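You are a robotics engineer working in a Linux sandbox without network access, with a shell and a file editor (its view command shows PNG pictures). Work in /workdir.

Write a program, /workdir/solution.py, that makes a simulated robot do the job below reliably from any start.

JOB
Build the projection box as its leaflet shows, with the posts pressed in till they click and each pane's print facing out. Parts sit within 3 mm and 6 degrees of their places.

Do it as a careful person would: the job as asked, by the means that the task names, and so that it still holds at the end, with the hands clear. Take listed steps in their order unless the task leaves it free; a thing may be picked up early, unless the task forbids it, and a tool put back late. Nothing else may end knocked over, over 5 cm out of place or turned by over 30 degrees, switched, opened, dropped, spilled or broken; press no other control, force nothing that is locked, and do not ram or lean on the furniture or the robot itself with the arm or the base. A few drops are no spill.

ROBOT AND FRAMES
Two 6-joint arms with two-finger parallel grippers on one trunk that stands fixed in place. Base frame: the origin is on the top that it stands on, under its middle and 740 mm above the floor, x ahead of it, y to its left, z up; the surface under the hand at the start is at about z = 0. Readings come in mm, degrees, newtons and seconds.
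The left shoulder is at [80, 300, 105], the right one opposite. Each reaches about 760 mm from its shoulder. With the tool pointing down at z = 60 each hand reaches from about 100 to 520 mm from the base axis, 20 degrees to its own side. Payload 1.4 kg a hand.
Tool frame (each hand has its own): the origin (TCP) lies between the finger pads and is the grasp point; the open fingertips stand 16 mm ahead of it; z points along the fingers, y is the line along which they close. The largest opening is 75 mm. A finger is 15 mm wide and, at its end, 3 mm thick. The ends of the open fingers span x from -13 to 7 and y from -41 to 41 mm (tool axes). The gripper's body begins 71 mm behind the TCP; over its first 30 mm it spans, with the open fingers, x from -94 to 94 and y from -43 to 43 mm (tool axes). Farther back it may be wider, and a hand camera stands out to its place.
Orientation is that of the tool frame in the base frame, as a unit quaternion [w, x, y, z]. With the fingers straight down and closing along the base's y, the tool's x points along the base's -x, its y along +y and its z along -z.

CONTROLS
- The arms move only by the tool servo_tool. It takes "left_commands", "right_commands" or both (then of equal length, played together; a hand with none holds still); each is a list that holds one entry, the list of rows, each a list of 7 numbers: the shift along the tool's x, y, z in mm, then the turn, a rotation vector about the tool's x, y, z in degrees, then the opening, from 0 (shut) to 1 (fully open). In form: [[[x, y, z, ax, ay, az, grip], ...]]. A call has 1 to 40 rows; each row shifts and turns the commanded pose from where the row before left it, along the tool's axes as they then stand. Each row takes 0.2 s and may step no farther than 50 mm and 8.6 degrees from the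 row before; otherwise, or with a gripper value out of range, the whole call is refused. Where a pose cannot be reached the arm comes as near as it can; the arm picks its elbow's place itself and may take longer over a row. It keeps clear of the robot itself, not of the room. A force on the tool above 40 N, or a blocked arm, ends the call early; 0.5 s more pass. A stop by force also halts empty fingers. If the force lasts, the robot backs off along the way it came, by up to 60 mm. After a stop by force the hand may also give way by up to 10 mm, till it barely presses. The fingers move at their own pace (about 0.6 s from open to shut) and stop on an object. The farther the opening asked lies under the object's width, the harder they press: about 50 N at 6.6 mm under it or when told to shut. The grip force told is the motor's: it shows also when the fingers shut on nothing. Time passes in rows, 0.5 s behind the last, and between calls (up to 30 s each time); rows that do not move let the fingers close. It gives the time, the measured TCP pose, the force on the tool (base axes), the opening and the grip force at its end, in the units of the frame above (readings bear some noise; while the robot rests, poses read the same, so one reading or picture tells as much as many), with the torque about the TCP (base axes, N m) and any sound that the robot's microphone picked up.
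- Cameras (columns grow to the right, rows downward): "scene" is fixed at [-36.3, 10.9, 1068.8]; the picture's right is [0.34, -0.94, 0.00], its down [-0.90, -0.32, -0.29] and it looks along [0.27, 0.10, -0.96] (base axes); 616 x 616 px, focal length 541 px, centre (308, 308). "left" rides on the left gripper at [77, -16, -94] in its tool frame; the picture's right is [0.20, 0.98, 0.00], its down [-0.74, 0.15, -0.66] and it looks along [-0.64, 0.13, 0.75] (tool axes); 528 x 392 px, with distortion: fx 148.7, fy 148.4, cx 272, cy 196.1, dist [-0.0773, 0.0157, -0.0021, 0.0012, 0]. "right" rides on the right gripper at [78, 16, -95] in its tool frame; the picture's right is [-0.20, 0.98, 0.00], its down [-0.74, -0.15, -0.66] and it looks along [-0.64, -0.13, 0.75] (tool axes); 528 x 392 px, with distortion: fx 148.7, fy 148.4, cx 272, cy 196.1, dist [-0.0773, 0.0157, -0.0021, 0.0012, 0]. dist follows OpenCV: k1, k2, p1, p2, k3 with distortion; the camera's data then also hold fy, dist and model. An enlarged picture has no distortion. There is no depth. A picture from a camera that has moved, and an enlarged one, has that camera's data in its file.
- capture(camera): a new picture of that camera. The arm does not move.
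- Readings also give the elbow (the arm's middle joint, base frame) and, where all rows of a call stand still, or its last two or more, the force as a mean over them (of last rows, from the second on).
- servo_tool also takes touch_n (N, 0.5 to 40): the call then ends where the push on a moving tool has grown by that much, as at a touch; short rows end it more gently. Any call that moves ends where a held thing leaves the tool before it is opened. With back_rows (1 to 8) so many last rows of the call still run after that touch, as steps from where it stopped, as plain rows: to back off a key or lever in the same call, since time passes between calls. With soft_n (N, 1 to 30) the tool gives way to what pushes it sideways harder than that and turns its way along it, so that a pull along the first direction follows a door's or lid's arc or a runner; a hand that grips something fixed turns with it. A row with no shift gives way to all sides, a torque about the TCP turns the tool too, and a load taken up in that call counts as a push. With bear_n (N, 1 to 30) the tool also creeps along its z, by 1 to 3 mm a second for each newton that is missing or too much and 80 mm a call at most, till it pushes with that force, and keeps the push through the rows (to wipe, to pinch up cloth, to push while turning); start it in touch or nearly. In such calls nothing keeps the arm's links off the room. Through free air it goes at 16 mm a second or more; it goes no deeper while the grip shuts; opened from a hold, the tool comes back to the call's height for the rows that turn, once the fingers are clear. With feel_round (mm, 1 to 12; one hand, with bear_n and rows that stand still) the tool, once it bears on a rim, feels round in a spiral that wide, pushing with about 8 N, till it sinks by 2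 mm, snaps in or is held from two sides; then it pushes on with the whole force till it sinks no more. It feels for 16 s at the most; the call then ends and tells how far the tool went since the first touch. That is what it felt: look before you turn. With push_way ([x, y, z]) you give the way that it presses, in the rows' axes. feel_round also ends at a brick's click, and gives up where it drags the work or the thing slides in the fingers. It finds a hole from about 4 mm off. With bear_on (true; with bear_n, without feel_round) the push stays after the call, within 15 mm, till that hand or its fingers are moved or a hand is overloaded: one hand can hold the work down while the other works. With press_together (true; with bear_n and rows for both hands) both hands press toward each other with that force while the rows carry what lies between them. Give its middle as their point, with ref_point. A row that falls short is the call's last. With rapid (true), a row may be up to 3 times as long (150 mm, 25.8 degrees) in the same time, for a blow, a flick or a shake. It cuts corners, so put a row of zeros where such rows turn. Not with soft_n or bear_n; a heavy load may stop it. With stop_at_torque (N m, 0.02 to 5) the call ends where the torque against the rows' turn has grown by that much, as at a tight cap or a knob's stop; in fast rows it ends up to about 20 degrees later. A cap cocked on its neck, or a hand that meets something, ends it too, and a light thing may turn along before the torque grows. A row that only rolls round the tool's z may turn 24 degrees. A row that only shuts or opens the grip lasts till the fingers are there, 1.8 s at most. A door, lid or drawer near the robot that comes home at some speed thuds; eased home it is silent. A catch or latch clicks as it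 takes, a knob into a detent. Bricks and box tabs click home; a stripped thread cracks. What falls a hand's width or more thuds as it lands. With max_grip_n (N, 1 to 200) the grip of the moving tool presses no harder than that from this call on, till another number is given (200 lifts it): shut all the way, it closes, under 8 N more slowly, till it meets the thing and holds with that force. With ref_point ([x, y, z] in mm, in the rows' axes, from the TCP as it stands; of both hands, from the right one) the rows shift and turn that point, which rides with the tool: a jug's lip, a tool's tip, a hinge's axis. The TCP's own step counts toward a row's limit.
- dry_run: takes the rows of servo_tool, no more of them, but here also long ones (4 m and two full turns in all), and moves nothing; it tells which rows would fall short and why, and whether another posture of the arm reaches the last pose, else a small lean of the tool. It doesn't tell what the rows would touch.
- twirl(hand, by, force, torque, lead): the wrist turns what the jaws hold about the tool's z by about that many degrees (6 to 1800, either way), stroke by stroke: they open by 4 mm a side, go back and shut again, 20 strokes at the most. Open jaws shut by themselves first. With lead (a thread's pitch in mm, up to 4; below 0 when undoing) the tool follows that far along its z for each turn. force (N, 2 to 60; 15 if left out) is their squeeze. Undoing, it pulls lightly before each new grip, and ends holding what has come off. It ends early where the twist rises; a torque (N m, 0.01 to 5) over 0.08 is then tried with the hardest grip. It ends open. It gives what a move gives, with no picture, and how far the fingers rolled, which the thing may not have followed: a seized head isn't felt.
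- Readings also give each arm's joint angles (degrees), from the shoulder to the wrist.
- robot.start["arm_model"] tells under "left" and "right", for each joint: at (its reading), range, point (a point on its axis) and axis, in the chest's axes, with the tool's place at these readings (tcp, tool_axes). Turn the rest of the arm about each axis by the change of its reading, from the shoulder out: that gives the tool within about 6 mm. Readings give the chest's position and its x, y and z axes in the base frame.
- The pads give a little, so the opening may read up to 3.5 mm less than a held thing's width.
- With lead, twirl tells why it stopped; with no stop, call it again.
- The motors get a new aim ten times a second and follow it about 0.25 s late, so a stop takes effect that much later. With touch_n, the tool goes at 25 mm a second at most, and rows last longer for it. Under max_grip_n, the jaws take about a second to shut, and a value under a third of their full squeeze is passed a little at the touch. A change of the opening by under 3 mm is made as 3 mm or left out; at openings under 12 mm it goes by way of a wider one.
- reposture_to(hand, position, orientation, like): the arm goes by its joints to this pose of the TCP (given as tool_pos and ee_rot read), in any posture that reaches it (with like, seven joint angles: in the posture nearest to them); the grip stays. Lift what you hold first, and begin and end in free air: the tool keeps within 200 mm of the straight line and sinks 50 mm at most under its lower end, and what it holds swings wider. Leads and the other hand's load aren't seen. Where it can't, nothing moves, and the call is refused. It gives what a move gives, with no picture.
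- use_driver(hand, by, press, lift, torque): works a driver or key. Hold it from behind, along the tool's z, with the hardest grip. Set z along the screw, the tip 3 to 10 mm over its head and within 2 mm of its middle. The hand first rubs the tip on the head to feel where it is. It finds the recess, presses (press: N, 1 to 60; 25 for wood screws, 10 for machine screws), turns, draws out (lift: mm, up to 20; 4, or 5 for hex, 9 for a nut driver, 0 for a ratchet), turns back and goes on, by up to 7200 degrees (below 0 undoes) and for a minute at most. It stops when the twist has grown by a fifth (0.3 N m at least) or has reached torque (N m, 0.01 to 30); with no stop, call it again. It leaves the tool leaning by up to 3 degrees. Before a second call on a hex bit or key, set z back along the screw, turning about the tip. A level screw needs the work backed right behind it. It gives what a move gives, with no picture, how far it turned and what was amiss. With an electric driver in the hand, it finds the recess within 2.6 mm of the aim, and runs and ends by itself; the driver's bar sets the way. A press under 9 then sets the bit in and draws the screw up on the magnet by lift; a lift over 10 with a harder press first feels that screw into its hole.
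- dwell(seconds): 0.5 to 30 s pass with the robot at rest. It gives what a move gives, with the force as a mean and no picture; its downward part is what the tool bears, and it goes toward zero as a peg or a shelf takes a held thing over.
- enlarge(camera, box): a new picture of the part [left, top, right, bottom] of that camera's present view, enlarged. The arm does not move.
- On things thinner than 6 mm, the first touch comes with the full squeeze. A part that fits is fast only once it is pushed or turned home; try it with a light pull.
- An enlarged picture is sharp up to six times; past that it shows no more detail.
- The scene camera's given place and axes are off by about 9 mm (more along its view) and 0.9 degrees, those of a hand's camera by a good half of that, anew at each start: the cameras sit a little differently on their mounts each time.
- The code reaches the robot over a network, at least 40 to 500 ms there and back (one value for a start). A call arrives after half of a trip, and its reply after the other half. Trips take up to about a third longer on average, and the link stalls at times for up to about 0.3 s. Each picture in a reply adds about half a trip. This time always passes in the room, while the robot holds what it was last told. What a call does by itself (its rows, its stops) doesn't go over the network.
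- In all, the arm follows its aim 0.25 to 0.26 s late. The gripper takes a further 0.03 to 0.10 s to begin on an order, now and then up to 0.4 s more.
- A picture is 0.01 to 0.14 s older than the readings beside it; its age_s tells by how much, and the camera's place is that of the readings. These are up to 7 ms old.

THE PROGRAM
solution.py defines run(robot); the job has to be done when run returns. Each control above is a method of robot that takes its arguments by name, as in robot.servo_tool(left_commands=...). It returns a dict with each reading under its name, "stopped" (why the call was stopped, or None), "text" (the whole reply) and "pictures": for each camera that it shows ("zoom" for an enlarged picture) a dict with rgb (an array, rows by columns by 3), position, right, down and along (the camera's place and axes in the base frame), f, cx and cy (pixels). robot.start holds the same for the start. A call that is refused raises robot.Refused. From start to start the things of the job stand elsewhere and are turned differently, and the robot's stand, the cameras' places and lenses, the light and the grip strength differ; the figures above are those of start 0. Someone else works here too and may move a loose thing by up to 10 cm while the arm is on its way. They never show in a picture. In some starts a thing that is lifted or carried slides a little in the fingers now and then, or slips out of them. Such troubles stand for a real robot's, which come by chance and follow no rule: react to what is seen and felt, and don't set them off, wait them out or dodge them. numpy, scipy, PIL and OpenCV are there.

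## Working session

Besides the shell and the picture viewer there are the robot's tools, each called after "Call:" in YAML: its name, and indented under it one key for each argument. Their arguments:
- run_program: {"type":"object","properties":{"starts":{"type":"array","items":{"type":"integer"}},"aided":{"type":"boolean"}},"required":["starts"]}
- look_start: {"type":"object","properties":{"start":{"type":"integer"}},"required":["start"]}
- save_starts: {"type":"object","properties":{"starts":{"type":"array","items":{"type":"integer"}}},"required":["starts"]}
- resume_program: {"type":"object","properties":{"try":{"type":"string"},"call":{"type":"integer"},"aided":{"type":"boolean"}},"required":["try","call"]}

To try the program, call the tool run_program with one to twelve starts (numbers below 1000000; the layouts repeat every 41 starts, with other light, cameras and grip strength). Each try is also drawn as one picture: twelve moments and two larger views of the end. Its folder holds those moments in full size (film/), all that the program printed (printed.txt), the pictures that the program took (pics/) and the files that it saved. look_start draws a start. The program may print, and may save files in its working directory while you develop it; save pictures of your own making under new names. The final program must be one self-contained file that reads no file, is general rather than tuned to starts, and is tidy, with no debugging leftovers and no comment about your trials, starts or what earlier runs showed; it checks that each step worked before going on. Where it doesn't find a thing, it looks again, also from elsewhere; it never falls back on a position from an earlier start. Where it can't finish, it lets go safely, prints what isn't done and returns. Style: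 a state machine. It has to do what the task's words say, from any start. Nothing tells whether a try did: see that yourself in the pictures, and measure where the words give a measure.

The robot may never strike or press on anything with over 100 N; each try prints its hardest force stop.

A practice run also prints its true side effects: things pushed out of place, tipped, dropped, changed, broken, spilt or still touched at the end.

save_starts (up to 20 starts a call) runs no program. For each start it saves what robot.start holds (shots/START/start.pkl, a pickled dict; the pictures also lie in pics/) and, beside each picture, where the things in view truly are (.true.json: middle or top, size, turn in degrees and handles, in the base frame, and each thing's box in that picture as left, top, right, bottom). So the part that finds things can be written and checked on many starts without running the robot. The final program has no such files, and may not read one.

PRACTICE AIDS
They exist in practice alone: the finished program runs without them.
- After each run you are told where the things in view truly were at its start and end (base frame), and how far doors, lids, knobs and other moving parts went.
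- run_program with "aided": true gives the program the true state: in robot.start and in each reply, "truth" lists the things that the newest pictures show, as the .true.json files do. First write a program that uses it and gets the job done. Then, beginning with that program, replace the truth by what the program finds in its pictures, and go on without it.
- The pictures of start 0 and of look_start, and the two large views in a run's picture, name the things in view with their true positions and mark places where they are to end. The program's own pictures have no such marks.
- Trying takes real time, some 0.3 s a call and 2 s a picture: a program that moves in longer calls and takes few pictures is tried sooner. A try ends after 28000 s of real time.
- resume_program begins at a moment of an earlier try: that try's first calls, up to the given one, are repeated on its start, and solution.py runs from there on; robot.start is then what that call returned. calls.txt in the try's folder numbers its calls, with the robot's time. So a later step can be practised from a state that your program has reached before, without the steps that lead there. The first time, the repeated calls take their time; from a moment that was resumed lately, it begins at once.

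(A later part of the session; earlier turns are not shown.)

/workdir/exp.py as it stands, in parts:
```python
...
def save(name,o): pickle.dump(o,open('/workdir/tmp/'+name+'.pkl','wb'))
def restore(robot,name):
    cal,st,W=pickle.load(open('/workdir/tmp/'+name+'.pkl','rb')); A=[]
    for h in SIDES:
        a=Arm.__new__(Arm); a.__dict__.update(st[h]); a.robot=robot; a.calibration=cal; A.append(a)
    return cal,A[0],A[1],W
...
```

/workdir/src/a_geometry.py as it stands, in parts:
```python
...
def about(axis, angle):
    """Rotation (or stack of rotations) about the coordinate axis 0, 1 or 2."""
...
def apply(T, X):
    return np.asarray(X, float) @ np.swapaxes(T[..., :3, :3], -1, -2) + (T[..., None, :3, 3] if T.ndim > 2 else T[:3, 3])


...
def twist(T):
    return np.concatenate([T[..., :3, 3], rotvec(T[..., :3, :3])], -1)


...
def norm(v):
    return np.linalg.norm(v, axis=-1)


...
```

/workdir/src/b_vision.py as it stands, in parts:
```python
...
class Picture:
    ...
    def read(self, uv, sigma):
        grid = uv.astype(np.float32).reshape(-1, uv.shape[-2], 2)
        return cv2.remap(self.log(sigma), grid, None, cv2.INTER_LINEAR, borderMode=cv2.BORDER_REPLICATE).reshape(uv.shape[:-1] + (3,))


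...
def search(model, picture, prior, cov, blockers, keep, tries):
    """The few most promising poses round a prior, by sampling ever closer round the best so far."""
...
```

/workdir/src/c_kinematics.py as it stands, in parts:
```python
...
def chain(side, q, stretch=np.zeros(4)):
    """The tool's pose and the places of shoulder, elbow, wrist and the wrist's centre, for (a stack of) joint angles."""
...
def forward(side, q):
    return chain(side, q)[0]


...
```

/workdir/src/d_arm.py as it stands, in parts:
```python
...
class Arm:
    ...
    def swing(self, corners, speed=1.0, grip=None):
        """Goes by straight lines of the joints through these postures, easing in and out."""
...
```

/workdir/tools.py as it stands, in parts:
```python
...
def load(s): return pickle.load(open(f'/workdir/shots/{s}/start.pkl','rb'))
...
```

```bash
cd /workdir; for r in 015 016 017 018 019 020 021 022; do echo == $r; head -c 1800 runs/${r}_start2/printed.txt; done
```

```text
== 015
[[  61.72   38.4    50.12  117.83  105.4   146.2 ]
 [  62.34   14.34   85.41   70.24  109.83   51.61]
 [  55.     13.35   86.9    67.34   72.44  -39.8 ]
 [  55.22   37.25   51.9   115.32   72.38 -135.21]]
hand 0.7325581395348837 [-4.48  1.04  0.47 -0.29  0.63 -1.35] [0.18 0.13 0.19 0.06 0.23 0.5 ]
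base 0.9630434782608696 [ 0.64 -0.63  0.44  0.04 -0.11 -0.04]
err [ 2.49  1.62 13.98 -0.22 -0.42 -0.16]
hand 0.7406015037593985 [ 0.24  0.18  0.01  0.11 -0.17 -0.63] [0.18 0.11 0.16 0.06 0.2  0.44]
base 0.9195402298850575 [ 2.23 -0.58  1.29 -0.05 -0.34  0.09]
err [ 4.07  1.75 13.52 -0.2  -0.82 -0.91]
other 0.9184549356223176 0.7613293051359517 [ 7.35 -0.81 14.29  0.39 -0.62  0.96] [0.26 0.26 0.24 0.39 0.4  0.19]
err 14 [ 2.67 -0.63 11.24 -0.32 -0.48 -0.05] [3.6 2.9 1.2] 
other 0.8602620087336245 0.7507082152974505 [ 4.51 -1.76 12.07  0.35 -0.01  1.56] [0.21 0.22 0.2  0.38 0.38 0.17]
err 8 [ 1.77 -0.92 10.95  0.01 -0.02 -0.02] [3.  0.8 4.5] 
other 0.8546255506607929 0.652542372881356 [ 4.19 -1.81 11.63  0.6   0.3   1.43] [0.24 0.25 0.23 0.41 0.4  0.23]
err 0 [ 1.67 -0.06 10.86  0.12  0.27 -0.46] [ 0.7  0.8 11.4] 
other 0.8622222222222222 0.6581196581196581 [ 4.24 -1.75 11.67  0.64  0.71  0.93] [0.24 0.25 0.22 0.4  0.4  0.22]
== 016
98.5 [ 0.71  0.39  0.86 -0.95  0.89 -0.41]
Traceback (most recent call last):
  File "solution.py", line 11, in run
    watch('cap',lambda:robot.enlarge(camera='left',box=[0,0,100,75]),2)
    ~~~~~^^^^^^^^^^^^^^^^^^^^^^^^^^^^^^^^^^^^^^^^^^^^^^^^^^^^^^^^^^^^^^
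  File "solution.py", line 9, in watch
    L.read(fn()); print(tag,L.reply['t'],L.aim-L.q,L.force)
    ~~~~~~^^^^^^
  File "/workdir/src/d_arm.py", line 32, in read
    q = np.array(reply[self.name + "_joint angles"], float)[[0, 1, 3, 4, 5, 6]]
                 ~~~~~^^^^^^^^^^^^^^^^^^^^^^^^^^^^^
KeyError: 'left_joint angles'
== 017
98.5 [ 0.63  0.48  0.82 -0.72  0.8  -0.52]
[ 0.82  0.59  0.6  -0.43  0.87 -0.44]
[ 0.84  0.61  0.56 -0.42  0.87 -0.43]
['stopped', 'text', '4.58 times; it has an f, cx and cy of its own', 'pictures'] [ 0.89 -0.46 -0.07]
dwell 100.8 [ 0.62  0.48  0.77 -0.68  0.76 -0.51] [0.38 1.01 1.93]
dwell 102.5 [ 0.58  0.46  0.76 -0.71  0.71 -0.53] [0.34 0.83 1.89]
dwell 104.2 [ 0.6   0.43  0.74 -0.68  0.71 -0.52] [0.12 1.25 1.61]
dwell 112.9 [ 0.5   0.41  0.59 -0.61  0.72 -0.46] [0.16 0.85 1.63]
dwell 121.6 [ 0.44  0.38  0.45 -0.6   0.7  -0.43] [0.11 0.76 1.28]
rightstill 123.3 [ 0.44  0.38  0.44 -0.6   0.7  -0.43] [-0.09  0.63  1.01]
rightstill 125.0 [ 0.44  0.37  0.43 -0.6   0.7  -0.43] [-0.29  0.66  0.87]
still 126.8 [ 0.44  0.36  0.42 -0.59  0.7  -0.43] [-0.2   0.69  0.87]
still 128.5 [ 0.44  0.36  0.41 -0.59  0.7  -0.44] [-0.03  0.62  0.66]
131.6 [-0.46 -0.83  1.46 -1.32 -0.6  -0.67]
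rightstill 133.3 [-0.42 -0.86  1.43 -1.25 -0.57 -0.6 ] [ 0.75 -2.05  2.4 ]
rightstill 135.0 [-0.4  -0.84  1.37 -1.22 -0.57 -0.6 ] [ 0.92 -1.9   2.31]
rightstill 136.7 [-0.39 -0.81  1.33 -1.18 -0.57 -0.59] [ 0.61 -1.87  2.32]
rightmove 138.5 [-0.35 -0.81  1.29 -1.19 -0.58 -0.58] [ 1.2 -1.4  2.3]
rightmove 140.2 [-0.32 -0.81  1.28 -1.19 -0.55 -0.57] [ 0.3 -1.2  2.2]
rightmove 141.9 [-0.3  -0.79  1.22 -1.16 -0.56 -0.57] [ 1.  -1.8  1.9]
dwell 150.6 [-0.27 -0.8   1.12 -1.16 -0.56 -0.62] [ 0.66 -1.47  1.87]
dwell 159.3 [-0.21 -0.78  1.02 -1.15 -0.56 -0.59] [ 0.59 -1.27  1.67]
== 018
boss 0.7638888888888888
26.5
block 0.681265206812652 10.718656795744367
[-72.15  23.72  95.74  69.22  86.03  28.82]
47.5
[[ 10.32  -1.7  111.57  76.73  90.23 113.7 ]
 [ 25.94   7.55 101.76  77.18  90.23 -50.22]]
6.3
== 019
t: 264.4
left_tool_pos: [295.5, 329.0, 421.0]
left_ee_rot: [0.611, -0.104, 0.624, 0.475]
left_ft_force: [-0.3, 0.2, 1.8]
left_wrist_torque: [-0.03, 0.0, -0.03]
left_width: 75.0
left_finger_force: 0.0
left_joint angles: [39.3, -26.5, 0.0, 127.2, -84.4, 168.0, -101.8]
left_elbow: [-16.0, 362.0, 341.1]
left hand out of reach, approached as far as the arm can: row 7 (row 7: joint 4 at its end (1 is at the shoulder); short by 37.0 mm and 7.0 degrees)
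right_tool_pos: [343.7, -82.2, 311.7]
right_ee_rot: [0.298, -0.317, 0.89, 0.134]
right_ft_force: [-2.8, -2.9, -4.4]
right_wrist_torque: [0.01, -0.06, 0.02]
right_width: 6.3
right_finger_force: 53.0
right_joint angles: [35.3, 6.7, 0.0, 57.5, 78.0, 84.8, -2.0]
right_elbow: [101.0, -271.0, 367.1]
left joints allow a turn about the tool's z of: [10.0, -190.0]
chest position: [-0.2, -0.1, 105.0]
chest axes: [[1.0, 0.0, 0.0], [0.0, 1.0, 0.0], [0.0, 0.0, 1.0]]
t: 265.8
left_tool_pos: [293.1, 330.5, 421.4]
left_ee_rot: [0.613, -0.109, 0.622, 0.475]
left_ft_force: [-0.7, 1.0, 2.1]
left_mean force: [0.24, 0.38, 1.66]
left_wrist_torque: [-0.02, 0.0, 0.0]
left_width: 75.0
left_finger_force: 0.1
left_joint angles: [39.3, -26.4, 0.0, 127.3, -86.5, 168.0, -103.2]
left_elbow: [-15.0, 362.1, 341.0]
right_tool_pos: [343.7, -82.1, 311.8]
right_ee_rot: [0.298, -0.317, 0.89, 0.135]
right_ft_force: [-2.8, -2.5, -5.5]
right_mean force: [-2.27, -2.32, -5.38]
right_wrist_torque: [-0.03, -0.05, -0.03]
right_width: 6.3
right_finger_force: 52.8
right_joint angles: [35.4, 6.7, 0.0, 57.4, 78.0, 84.8, -2.0]
right_elbow: [101.0, -271.0, 367.1]
left joints allow a turn about the tool's z of: [10.0, -190.0]
chest position: [-0.2, -0.1, 105.0]
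chest axes: [[1.0, 0.0, 0.0], [0.0, 1.0, 0.0], [0.0, 0.0, 1.0]]
== 020
['left_tool_pos: [245.1, 183.5, 114.0]', 'left_joint angles: [23.1, -46.5, 0.0, 144.4, 37.2, 75.3, -9.9]', "left hand out of reach, approached as far as the arm can: row 15 (row 15: the arm would meet the robot's body; short by 7.0 mm and 6.0 degrees)", "left joints allow a turn about the tool's z of: [120.0, -140.0]"] None
== 021
[ 32.54 -18.12 106.67  56.48  91.45   2.08]
slow -0.3 -1.4 1.8 -0.0 | -0.8 -1.2 -0.8 -0.0 | -1.7 -0.7 -1.4 0.0 | -1.1 -1.5 1.2 -0.1 | -1.9 -1.2 -0.6 -0.1
fast -2.6 -2.2 1.4 -0.3 | -2.5 -1.9 -0.7 -0.3 | -0.5 -1.1 1.0 0.1 | 0.0 -1.2 0.7 -0.1 | 1.1 -1.3 -0.1 0.0
slowpre -2.3 0.4 0.2 -0.0 | 0.3 -0.1 0.8 0.1 | -1.4 -0.1 0.4 -0.1 | -0.0 0.8 -0.5 -0.1 | -1.0 0.6 -0.6 -0.0
fastpre -3.1 0.3 -0.2 0.1 | 0.0 -0.8 1.8 -0.0 | -1.2 -0.5 -0.9 -0.1 | 0.6 0.7 -0.8 0.0 | -1.0 0.7 0.1 -0.2
[ 15.68  -4.54 103.56  33.93 109.39  -2.83]
slow -3.6 -1.9 -1.8 -0.1 | 1.5 -3.4 5.7 -0.1 | 0.3 -1.0 3.6 -0.1 | -0.8 -0.4 0.1 -0.1 | 0.5 -1.5 1.7 -0.2
fast -2.0 -2.7 -0.5 -0.4 | -0.4 -3.6 2.7 -0.3 | 0.0 -2.2 3.1 -0.1 | 0.8 -1.7 4.1 0.0 | -0.5 -0.6 -1.4 0.1
slowpre -1.7 -0.6 -1.3 -0.2 | 1.5 -0.5 0.1 0.2 | -0.0 -0.3 -0.7 0.0 | -0.7 0.6 0.0 0.1 | 0.1 -1.8 0.6 -0.3
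fastpre -1.0 -1.3 -1.9 -0.1 | 0.2 0.9 0.1 0.1 | 0.2 -0.1 0.6 0.1 | -0.8 -0.5 0.7 -0.3 | -0.9 -0.7 1.0 0.0
[ 69.84  -4.27  95.44  51.31 116.94   0.54]
slow -2.0 1.1 -2.3 0.1 | -2.0 0.9 -0.4 0.1 | -1.6 1.3 -2.4 0.1 | -0.9 1.1 1.4 0.1 | -0.8 0.7 3.1 0.0
fast -2.5 1.6 -1.3 0.0 | -1.6 2.0 0.0 0.0 | -0.4 0.6 -1.8 0.2 | -1.5 1.0 -0.0 0.3 | -1.5 -0.5 -1.6 0.2
slowpre -0.5 -0.2 -3.1 -0.0 | 0.2 0.6 0.8 -0.1 | 0.6 -0.0 0.4 0.1 | 0.0 0.2 0.2 0.0 | 1.6 -0.1 0.1 -0.2
fastpre 0.5 -0.5 -1.5 -0.1 | -0.4 -0.2 -0.5 0.3 | 1.4 1.2 -0.5 -0.1 | -0.0 -0.7 -0.6 0.1 | -0.7 1.1 1.8 -0.1
== 022
hand 0.12 [ 1.35  0.48  0.13  0.28 -0.42 -0.63]
base 0.97 [ 1.75 -0.08  0.5   0.08 -0.21  0.21]
err [-0.14  1.96 18.34  0.29  0.12  0.06] [ 0.49 -0.41  1.86] [ 0.35  0.85  1.1  -0.94 -0.68  0.77]
base 0.96 [ 0.04 -0.44  0.55 -0.15  0.12  0.05]
own   [ 0.07  1.69 17.77  0.15  0.25 -0.01]
other 0.68 0.16 [-0.41  0.96 11.25 -2.77  2.09 -1.07]
err [ 0.48  1.9  16.31 -0.06 -0.03 -0.41] [0.68 0.09 1.75] [ 0.44  0.58  1.16 -0.85 -0.65  0.5 ]
base 0.95 [ 0.04 -0.24  0.21 -0.05 -0.03 -0.05]
own   [ 0.58  1.89 16.14 -0.09 -0.03 -0.32]
other 0.73 0.15 [-1.61  2.49 12.88 -2.1   2.3  -1.47]
err [ 0.59 -0.64 13.17  0.26  0.18  0.1 ] [ 0.8 -0.3  1.4] [ 0.25  1.22  1.9  -2.02 -0.62  0.57]
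other 0.72 0.16 [-1.61  2.47 12.92 -1.6   2.56 -1.02]
3 [ 0.87 -0.08 12.92  0.28  0.22  0.06] [-0.34 -0.16  0.53] [0.02, -0.03, 0.01] [] None
6 [ 2.67 -2.75 10.26 -0.21 -0.46  0.12] [ 0.01 -0.38  1.46] [0.07, 0.02, 0.02] [] None
10 [ 2.93 -2.7  10.16 -0.23 -0.47  0.07] [0.2 0.5 1.4] [0.07, 0.01, -0.04] [] None
15 [ 2.94 -2.69 10.07 -0.23 -0.48  0.06] [-0.1 -0.7  1. ] [0.02, 0.02, 0.02] [] None
20 [ 3.1  -2.76  9.94 -0.24 -0.53  0.06] [-0.2 -0.2  0.9] [0.05, 0.01, 0.0] [] None
25 [ 3.08 -2.89  9.84 -0.26 -0.54  0.08] [-0.7 -0.1  1.6] [0.06, 0.0, 0.0] [] None
30 [ 3.26 -2.84  9.74 -0.27 -0.56  0.06] [ 0.2 -0.7  0.7] [0.04, 0.01, 0.03] [] None
[-16.56   5.77  54.24   2.97   6.16   0.14]
other 0.24 0.04 [-16.99   5.1   54.25   2.13   7.31   0.33]
hand 0.11 [-0.66  2.2   0.31 -1.96  1.33 -0.14]
other 0.23 0.06 [-16.96   5.44  54.72   2.08   6.91   0.47]
other 0.15 0.36 [-18.93  27.95 172.08   9.8   16.37  -0.22]
```

```bash
cd /workdir; cat > tmp/e_space0.py <<'EOF'
def hand_spheres(side, width):
    """Spheres (x, y, z, radius) in the tool frame that cover the hand and its camera."""
    finger = [(x, width / 2 + y, z, r) for xs, y, z, r in (((-10, -3.5, 3), 2, 12, 4), ((-19, -9, 2), 3, 2, 5.5),
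              ((-29, -15, -1), 5, -12, 8.5), ((-43, -23, -4), 9, -28, 12), ((-82, -57, -32, -8), 13, -52, 18)) for x in xs]
    body = [(x, y, -83, 22) for x in (-78, -45, -12) for y in (-26, 0, 26)] + [(-44, 0, z, 35) for z in (-110, -138)]
    camera = [(87, -18 * side, -107, 23), (55, -12 * side, -118, 14), (28, -7 * side, -122, 14), (0, 0, -124, 14)]
    return np.r_[finger, np.array(finger) * (1, -1, 1, 1), body, camera]
LINK_R=np.r_[[45,42,42,42,42,45],[38]*5,45,45,48]
def link_spheres(side,q):
    T,P=chain(side,q); sh,el,wr,ce=np.moveaxis(P,-2,0)
    q=np.asarray(q,float); R=about(2,-side*q[...,0])@about(1,q[...,1]+q[...,2]-90); kink=el+R@(45,0,60)
    pts=[sh+(el-sh)*t for t in np.linspace(0,1,6)]+[kink+(wr-kink)*t for t in np.linspace(0,.8,5)]+[wr,(wr+ce)/2,ce]
    return T,np.stack(pts,-2)
def spheres(side,q,width):
    T,L=link_spheres(side,q); H=hand_spheres(side,width)
    return np.concatenate([L,apply(T,H[:,:3])],-2),np.r_[LINK_R,H[:,3]]
EOF
cat > solution.py <<'EOF'
import sys,re
sys.path.insert(0,'/workdir')
from pm import *
exec(open('/workdir/tmp/e_space0.py').read())
def run(robot):
    cal,L,R,W=restore(robot,'s2'); rng=np.random.default_rng(0); out=[]
    def gap(ql,qr):
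        a,ra=spheres(1,ql,75); b,rb=spheres(-1,qr,75)
        return (norm(a[...,:,None,:]-b[...,None,:,:])-ra[:,None]-rb).min((-1,-2))
    n=0
    while n<70:
        X=np.array([rng.uniform(220,420),rng.uniform(-80,80),rng.uniform(150,350)])
        qs=[]
        for s in (1,-1):
            q=rng.uniform([10,-40,30,-70,20,-110],[110,60,160,83,160,110],(20000,6)); q=q[norm(forward(s,q)[:,:3,3]-X).argmin()]; qs.append(q)
        t=np.linspace(0,1,101)[:,None]; pl=L.aim+(qs[0]-L.aim)*t; pr=R.aim+(qs[1]-R.aim)*t; g=gap(pl,pr)
        if g.min()>-3: continue
        a=np.argmax(g<90); b=np.argmax(g<-3)
        if a<20: continue
        t=np.r_[np.linspace(0,a/100,19)[1:],np.linspace(a/100,min(b/100+.03,1),23)[1:]][:,None]; pl=L.aim+(qs[0]-L.aim)*t; pr=R.aim+(qs[1]-R.aim)*t
        def rows(A,p):
            T=forward(A.side,np.r_[A.aim[None],p]); return [[float(v) for v in r]+[1.0] for r in twist(inv(T[:-1])@T[1:])]
        try: r=robot.dry_run(left_commands=[rows(L,pl)],right_commands=[rows(R,pr)])
        except robot.Refused as e: print(e); n+=1; continue
        if n<3: print(r['text'][:700],list(r))
        out.append((pl,pr,r['text'])); n+=1
    save('probe',out)
EOF
```

```text
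(no output)
```

Call:
resume_program:
  try: "011_start2"
  call: 30

```text
start 2: the program ran to its end; ended at 114 s after 70 calls; force stops 0; side effects: none; picture: runs/025_start2/film.png
truly, at the start (base frame, mm): projection base middle [281.0, 103.0, 15.0], turned 101.0 degrees; orange step block middle [197.0, 561.0, 35.0], turned 108.0 degrees; orange round boss middle [203.0, 419.0, 28.0], turned -135.0 degrees; blue pane middle [298.0, -206.0, 57.0], turned -101.0 degrees; green pane middle [381.0, -223.0, 57.0], turned -101.0 degrees; yellow pane middle [425.0, 476.0, 25.0], turned 126.0 degrees; grooved post middle [227.0, -110.0, 70.0], turned -101.0 degrees; grooved post middle [215.0, -169.0, 70.0], turned -101.0 degrees; grooved post middle [203.0, -228.0, 70.0], turned -101.0 degrees; grooved post middle [191.0, -287.0, 70.0], turned -101.0 degrees; parts board middle [322.0, -221.0, 14.0], turned -101.0 degrees; parts board middle [356.0, 425.0, 13.0], turned -90.0 degrees; projection box leaflet middle [626.0, 110.0, 133.0], turned -90.0 degrees
truly, at the end (base frame, mm): projection base middle [281.0, 103.0, 15.0], turned 101.0 degrees; orange step block middle [197.0, 561.0, 35.0], turned 108.0 degrees; orange round boss middle [203.0, 419.0, 28.0], turned -135.0 degrees; blue pane middle [298.0, -206.0, 57.0], turned -101.0 degrees; green pane middle [381.0, -223.0, 57.0], turned -101.0 degrees; yellow pane middle [425.0, 476.0, 25.0], turned 126.0 degrees; grooved post middle [227.0, -110.0, 70.0], turned -101.0 degrees; grooved post middle [215.0, -169.0, 70.0], turned -101.0 degrees; grooved post middle [203.0, -228.0, 70.0], turned -101.0 degrees; grooved post middle [191.0, -287.0, 70.0], turned -101.0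 degrees; parts board middle [356.0, 425.0, 13.0], turned -90.0 degrees; parts board middle [322.0, -221.0, 14.0], turned -101.0 degrees; projection box leaflet middle [626.0, 110.0, 133.0], turned -90.0 degrees
every row is in reach ['stopped', 'text', 'every row is in reach', 'pictures']
every row is in reach ['stopped', 'text', 'every row is in reach', 'pictures']
every row is in reach ['stopped', 'text', 'every row is in reach', 'pictures']
```

```bash
cd /workdir; cat > tmp/an.py <<'EOF'
import sys; sys.path.insert(0,'/workdir')
from pm import *
exec(open('/workdir/tmp/e_space0.py').read())
out=pickle.load(open('tmp/probe.pkl','rb'))
def gap(ql,qr):
    a,ra=spheres(1,ql,75); b,rb=spheres(-1,qr,75)
    return (norm(a[...,:,None,:]-b[...,None,:,:])-ra[:,None]-rb)
from collections import Counter
print(Counter(t[:60] for _,_,t in out).most_common(6))
for pl,pr,t in out[:40]:
    if not t.startswith('every'): print(gap(pl,pr).min(),t[:330])
print(np.sort([gap(pl,pr).min() for pl,pr,t in out if t.startswith('every')]))
EOF
python3 tmp/an.py
```

```text
[('every row is in reach', 68), ('left hand would fall short: row 26 (row 26: the arm would me', 1), ('right hand would fall short: row 40 (row 40: the arm would m', 1)]
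[-30.52 -28.44 -28.28 -25.5  -24.92 -24.13 -23.9  -23.32 -22.45 -22.37 -21.58 -21.44 -21.25 -20.68 -20.59 -20.21 -20.07 -19.92 -19.8  -19.67 -19.65 -19.56 -19.12 -18.84
 -17.81 -17.37 -16.11 -16.04 -16.03 -15.54 -15.5  -15.31 -14.95 -14.69 -14.6  -14.36 -14.19 -14.08 -14.05 -13.97 -13.89 -13.63 -13.45 -13.44 -13.04 -12.66 -12.42 -12.34
 -12.04 -11.92 -10.94 -10.59 -10.12  -9.77  -9.37  -9.16  -9.05  -8.74  -8.38  -8.19  -7.88  -7.84  -7.59  -7.37  -6.21  -5.97  -5.21  -4.18]
```

```bash
cd /workdir; cat > solution.py <<'EOF'
import sys,re
sys.path.insert(0,'/workdir')
from pm import *
exec(open('/workdir/tmp/e_space0.py').read())
def run(robot):
    cal,L,R,W=restore(robot,'s2'); rng=np.random.default_rng(0); out=[]
    def gap(ql,qr):
        a,ra=spheres(1,ql,75); b,rb=spheres(-1,qr,75)
        return (norm(a[...,:,None,:]-b[...,None,:,:])-ra[:,None]-rb).min((-1,-2))
    def rows(A,p):
        T=forward(A.side,np.r_[A.aim[None],p]); return [[float(v) for v in r]+[1.0] for r in twist(inv(T[:-1])@T[1:])]
    for qr in ([55,-5,105,10,90,0],[55,0,100,30,90,80],[50,0,100,-10,70,-80]):
      R.swing(qr); n=0; X0=forward(-1,R.aim)[:3,3]; print(X0)
      while n<45:
        X=X0+rng.normal(size=3)*35
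        q=rng.uniform([10,-40,30,-70,20,-110],[110,60,160,83,160,110],(20000,6)); q=q[norm(forward(1,q)[:,:3,3]-X).argmin()]
        t=np.linspace(0,1,101)[:,None]; pl=L.aim+(q-L.aim)*t; g=gap(pl,R.aim)
        if g.min()>-3: continue
        a=np.argmax(g<70); b=np.argmax(g<-3)
        if a<20: continue
        t=np.r_[np.linspace(0,a/100,15)[1:],np.linspace(a/100,min(b/100+.05,1),27)[1:]][:,None]; pl=L.aim+(q-L.aim)*t
        try: r=robot.dry_run(left_commands=[rows(L,pl)])
        except robot.Refused as e: print(e); n+=1; continue
        out.append((pl,R.aim.copy(),r['text'])); n+=1
    # own body
    R.swing(PARK); n=0
    while n<60:
        q=rng.uniform([-60,-85,10,-85,5,-110],[130,40,174,87,175,110]); t=np.linspace(0,1,41)[1:,None]; pl=L.aim+(q-L.aim)*t
        a,ra=spheres(1,pl,75); own=(norm(a[:,14:,None]-a[:,None,:6])-ra[14:,None]-ra[:6]).min()
        if own>20: continue
        try: r=robot.dry_run(left_commands=[rows(L,pl)])
        except robot.Refused as e: print(e); n+=1; continue
        out.append((pl,R.aim.copy(),r['text'])); n+=1
    save('probe',out)
EOF
cat > tmp/an.py <<'EOF'
import sys,re; sys.path.insert(0,'/workdir')
from pm import *
exec(open('/workdir/tmp/e_space0.py').read())
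out=pickle.load(open('tmp/probe.pkl','rb'))
def gap(ql,qr):
    a,ra=spheres(1,ql,75); b,rb=spheres(-1,qr,75)
    return (norm(a[...,:,None,:]-b[...,None,:,:])-ra[:,None]-rb)
from collections import Counter
print(Counter(re.sub(r'[\d.]+','#',t)[:150] for _,_,t in out).most_common(8))
res=[]
for pl,pr,t in out[:135]:
    m=re.search(r'\(row (\d+): ([^;]*); short by ([\d.]+)',t)
    if m: k=int(m[1])-1; g=gap(pl[k],pr); i,j=np.unravel_index(g.argmin(),g.shape); res.append((round(g.min()),round(gap(pl[k-1],pr).min()),i,j,m[2][-14:]))
print(sorted(res))
print(np.sort([gap(pl,pr).min() for pl,pr,t in out[:135] if t.startswith('every')]).round())
EOF
```

```text
(no output)
```

Call:
resume_program:
  try: "011_start2"
  call: 30

```text
start 2: the program ran to its end; ended at 166 s after 199 calls; force stops 0; side effects: none; picture: runs/026_start2/film.png
truly, at the start (base frame, mm): projection base middle [281.0, 103.0, 15.0], turned 101.0 degrees; orange step block middle [197.0, 561.0, 35.0], turned 108.0 degrees; orange round boss middle [203.0, 419.0, 28.0], turned -135.0 degrees; blue pane middle [298.0, -206.0, 57.0], turned -101.0 degrees; green pane middle [381.0, -223.0, 57.0], turned -101.0 degrees; yellow pane middle [425.0, 476.0, 25.0], turned 126.0 degrees; grooved post middle [227.0, -110.0, 70.0], turned -101.0 degrees; grooved post middle [215.0, -169.0, 70.0], turned -101.0 degrees; grooved post middle [203.0, -228.0, 70.0], turned -101.0 degrees; grooved post middle [191.0, -287.0, 70.0], turned -101.0 degrees; parts board middle [322.0, -221.0, 14.0], turned -101.0 degrees; parts board middle [356.0, 425.0, 13.0], turned -90.0 degrees; projection box leaflet middle [626.0, 110.0, 133.0], turned -90.0 degrees
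truly, at the end (base frame, mm): projection base middle [281.0, 103.0, 15.0], turned 101.0 degrees; orange step block middle [197.0, 561.0, 35.0], turned 108.0 degrees; orange round boss middle [203.0, 419.0, 28.0], turned -135.0 degrees; blue pane middle [298.0, -206.0, 57.0], turned -101.0 degrees; green pane middle [381.0, -223.0, 57.0], turned -101.0 degrees; yellow pane middle [425.0, 476.0, 25.0], turned 126.0 degrees; grooved post middle [227.0, -110.0, 70.0], turned -101.0 degrees; grooved post middle [215.0, -169.0, 70.0], turned -101.0 degrees; grooved post middle [203.0, -228.0, 70.0], turned -101.0 degrees; grooved post middle [191.0, -287.0, 70.0], turned -101.0 degrees; parts board middle [356.0, 425.0, 13.0], turned -90.0 degrees; parts board middle [322.0, -221.0, 14.0], turned -101.0 degrees; projection box leaflet middle [626.0, 110.0, 133.0], turned -90.0 degrees
[324.42  78.64 250.36]
[283.24  96.47 222.93]
[383.35 108.4  382.78]
```

```bash
cd /workdir; python3 tmp/an.py | sed 's/np.int64//g'
```

```text
[('every row is in reach', 143), ("left hand would fall short: row #, #, #, #, #, #, # (row #: the arm would meet the robot's body; short by # mm and # degrees; no clear posture reaches", 6), ("left hand would fall short: row #, #, #, #, #, #, #, #, #, #, #, #, # (row #: the arm would meet the robot's body; short by # mm and # degrees; no cle", 5), ("left hand would fall short: row #, #, #, #, #, #, #, #, #, # (row #: the arm would meet the robot's body; short by # mm and # degrees; no clear postur", 5), ("left hand would fall short: row #, #, #, #, #, #, #, #, #, #, #, #, #, #, #, #, #, # (row #: the arm would meet the robot's body; short by # mm and # ", 5), ("left hand would fall short: row #, #, #, #, #, #, #, #, #, #, #, #, #, # (row #: the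 arm would meet the robot's body; short by # mm and # degrees; no ", 5), ("left hand would fall short: row # (row #: the arm would meet the robot's body; short by # mm and # degrees; no clear posture reaches the last pose fro", 4), ("left hand would fall short: row #, #, #, #, #, #, #, #, #, #, #, #, #, #, # (row #: the arm would meet the robot's body; short by # mm and # degrees; ", 4)]
[(-23, -18, (13), (29), ' the other arm'), (-21, -16, (55), (17), ' the other arm'), (-13, -11, (46), (17), ' the other arm'), (5, 8, (46), (20), ' the other arm')]
[-28. -28. -27. -26. -23. -23. -23. -22. -22. -22. -21. -21. -20. -19. -19. -19. -19. -19. -19. -18. -18. -18. -18. -18. -18. -18. -18. -17. -17. -17. -17. -17. -17.
 -17. -17. -17. -16. -16. -16. -16. -16. -16. -16. -15. -15. -15. -15. -15. -15. -15. -15. -14. -14. -14. -14. -14. -14. -14. -14. -14. -14. -14. -14. -14. -14. -13.
 -13. -13. -13. -13. -13. -13. -12. -12. -12. -12. -12. -12. -12. -12. -12. -12. -12. -11. -11. -11. -11. -11. -11. -11. -11. -11. -10. -10. -10. -10. -10. -10. -10.
 -10. -10.  -9.  -9.  -9.  -9.  -9.  -9.  -8.  -8.  -8.  -8.  -8.  -8.  -7.  -7.  -7.  -7.  -6.  -6.  -6.  -6.  -6.  -6.  -5.  -5.  -5.  -5.  -5.  -4.  -4.  -4.]
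```

```bash
cd /workdir; cat > tmp/an.py <<'EOF'
import sys,re; sys.path.insert(0,'/workdir')
from pm import *
exec(open('/workdir/tmp/e_space0.py').read())
out=pickle.load(open('tmp/probe.pkl','rb'))
def own(q):
    a,ra=spheres(1,q,75); 
    g=(norm(a[11:,None]-a[None,:6])-ra[11:,None]-ra[:6]); i,j=np.unravel_index(g.argmin(),g.shape)
    foot=np.array([[60,300,z] for z in (20,50,80)]); f=(norm(a[11:,None]-foot)-ra[11:,None]-45).min()
    fo=(norm(a[14:,None]-a[None,6:11])-ra[14:,None]-ra[6:11]).min()
    return round(g.min()),int(i+11),int(j),round(f),round(fo),round((a[:,2]-ra)[11:].min())
for pl,pr,t in out[135:]:
    m=re.search(r'\(row (\d+): ([^;]*); short by ([\d.]+)',t)
    if m: k=int(m[1])-1; print(own(pl[k]),m[2][-14:],m[3],pl[k].round())
    else: print('ok',min(own(q) for q in pl))
EOF
python3 tmp/an.py | sort | cut -c1-110
```

```text
(-11, 57, 0, 20, 58, 42) e robot's body 12.0 [ 58. -26. 138.  51.  81.  -7.]
(-11, 57, 2, 19, 46, 24) e robot's body 6.0 [ 54.   7. 133.  75.  99. -14.]
(-12, 27, 0, 16, 38, 89) e robot's body 11.0 [ 76. -22. 139.  85.  61.  54.]
(-12, 57, 0, 20, 47, 133) e robot's body 5.0 [ 19. -57. 136.  60. 138.  19.]
(-13, 57, 1, 38, 43, 85) e robot's body 5.0 [-13. -42. 141.  68.  44. -10.]
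(-14, 13, 0, 14, 38, 16) e robot's body 5.0 [110. -20. 163.  61. 162. -23.]
(-14, 57, 0, 13, 57, 3) e robot's body 14.0 [ 64. -15. 140.  51. 105.   7.]
(-15, 57, 1, 36, 48, 93) e robot's body 4.0 [ 15. -38. 133.  69. 115.   5.]
(-17, 57, 2, 29, 44, 99) e robot's body 5.0 [ 36. -74. 139.  78.  84.   6.]
(-17, 57, 2, 36, 44, 73) e robot's body 12.0 [ 78. -35. 136.  77.  72.  -2.]
(-23, 13, 0, 6, 42, -37) e robot's body 4.0 [-35. -41. 169.  43.  11. -93.]
(-24, 13, 0, 8, 24, 54) e robot's body 4.0 [-26. -32. 163.  74. 162. -56.]
(-4, 19, 0, 2, 41, 7) e robot's body 7.0 [-37.  13. 132.  83.  98.  41.]
(-4, 29, 0, 26, 48, 80) e robot's body 6.0 [ 20. -54. 139.  72.  96.  50.]
(-4, 45, 0, 25, 46, 87) e robot's body 4.0 [-18. -58. 142.  72. 117. -31.]
(-6, 45, 0, 15, 49, 33) e robot's body 5.0 [ 55. -18. 142.  69. 106. -37.]
(-6, 57, 0, 16, 56, 52) e robot's body 6.0 [ 52. -34. 145.  45. 128.  20.]
(-6, 57, 0, 24, 55, 104) e robot's body 8.0 [ 63. -47. 136.  57.  99.  -5.]
(-6, 57, 1, 38, 45, 50) e robot's body 3.0 [ 53.  -7. 137.  62. 143.   2.]
(-7, 41, 0, 17, 46, 55) e robot's body 9.0 [  1. -29. 137.  75.  85. -52.]
(-7, 57, 0, 20, 52, 91) e robot's body 5.0 [-38. -41. 143.  50.  46. -40.]
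(-8, 45, 0, 15, 47, 46) e robot's body 8.0 [ 40. -25. 138.  74.  90. -56.]
(-9, 43, 0, 21, 44, 115) e robot's body 4.0 [ 81. -75. 139.  78.  97. -92.]
(1, 38, 0, 29, 45, 95) e robot's body 4.0 [-24. -52. 135.  77.  87. -36.]
(1, 57, 1, 26, 54, 64) e robot's body 9.0 [ -9. -40. 144.  53. 124. -18.]
(12, 29, 0, 32, 39, -4) e robot's body 4.0 [ 51.   7. 138.  78. 130.  85.]
(14, 57, 0, 22, 56, -48) e robot's body 12.0 [ 80.   2. 142.  48.  56. -44.]
(16, 57, 0, -13, 60, -56) e robot's body 12.0 [-41. -10. 156.  31. 130.  22.]
(19, 54, 0, 37, 57, 20) e robot's body 13.0 [ 84. -48. 155.  49.  68.  40.]
(2, 26, 0, 22, 44, 86) e robot's body 5.0 [-21. -69. 152.  69.  46.  70.]
(2, 45, 0, 11, 51, 2) e robot's body 5.0 [ -6.  -1. 144.  64. 106. -37.]
(2, 54, 0, 3, 54, -33) e robot's body 5.0 [  1. -10. 151.  59. 100.  32.]
(20, 45, 0, 34, 47, 7) e robot's body 10.0 [ 38.  -5. 135.  72.  74. -57.]
(23, 57, 0, 41, 49, -48) e robot's body 13.0 [ 69.  23. 135.  49.  32. -15.]
(24, 57, 0, 38, 45, -7) e robot's body 11.0 [-21.   2. 138.  72. 123.  55.]
(25, 41, 0, 28, 48, 9) e robot's body 4.0 [ 57.   4. 132.  73.  92. -40.]
(26, 45, 0, 34, 55, -1) e robot's body 7.0 [ 78. -10. 146.  55. 110. -51.]
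(28, 13, 0, 18, 66, -94) e robot's body 8.0 [ 98.  -6. 162.  28.  86. -69.]
(3, 57, 0, 3, 61, -18) e robot's body 9.0 [-52. -32. 156.  40.  71. -40.]
(31, 28, 0, 16, 49, -22) e robot's body 3.0 [ 12.   8. 149.  59.  48.  58.]
(35, 57, 2, 53, 41, -1) e robot's body 4.0 [ 58.  12. 141.  68.  34.  15.]
(4, 29, 0, 28, 48, 52) e robot's body 14.0 [ 68. -45. 145.  67.  64.  10.]
(40, 13, 0, 18, 45, -51) e robot's body 5.0 [ 89.  22. 152.  55. 148. -73.]
(48, 57, 0, 36, 61, -50) e robot's body 14.0 [ 52. -14. 154.  36.  60. -58.]
(5, 29, 0, -22, 55, -46) e robot's body 15.0 [ -8.   8. 149.  58.  86.  46.]
(5, 45, 0, 18, 53, 13) e robot's body 7.0 [-21. -43. 152.  58.  66. -83.]
(5, 57, 0, 13, 53, 31) e robot's body 5.0 [ 84. -28. 150.  42. 143.  29.]
(7, 57, 0, 10, 55, -66) e robot's body 9.0 [ 19.  16. 153.  24.  29.  -1.]
ok (-1, 57, 2, 51, 33, -2)
ok (-17, 57, 1, 35, 31, 151)
ok (-2, 46, 0, 15, 40, 54)
ok (-25, 13, 0, 6, 42, 24)
ok (-4, 57, 0, 11, 46, 71)
ok (-7, 57, 2, 40, 45, 155)
ok (-8, 13, 0, 21, 63, -19)
ok (0, 12, 0, 22, 52, -41)
ok (12, 45, 0, 37, 54, 81)
ok (14, 57, 0, 22, 57, -17)
ok (14, 57, 1, 58, 47, 166)
ok (3, 59, 0, 23, 60, 47)
```

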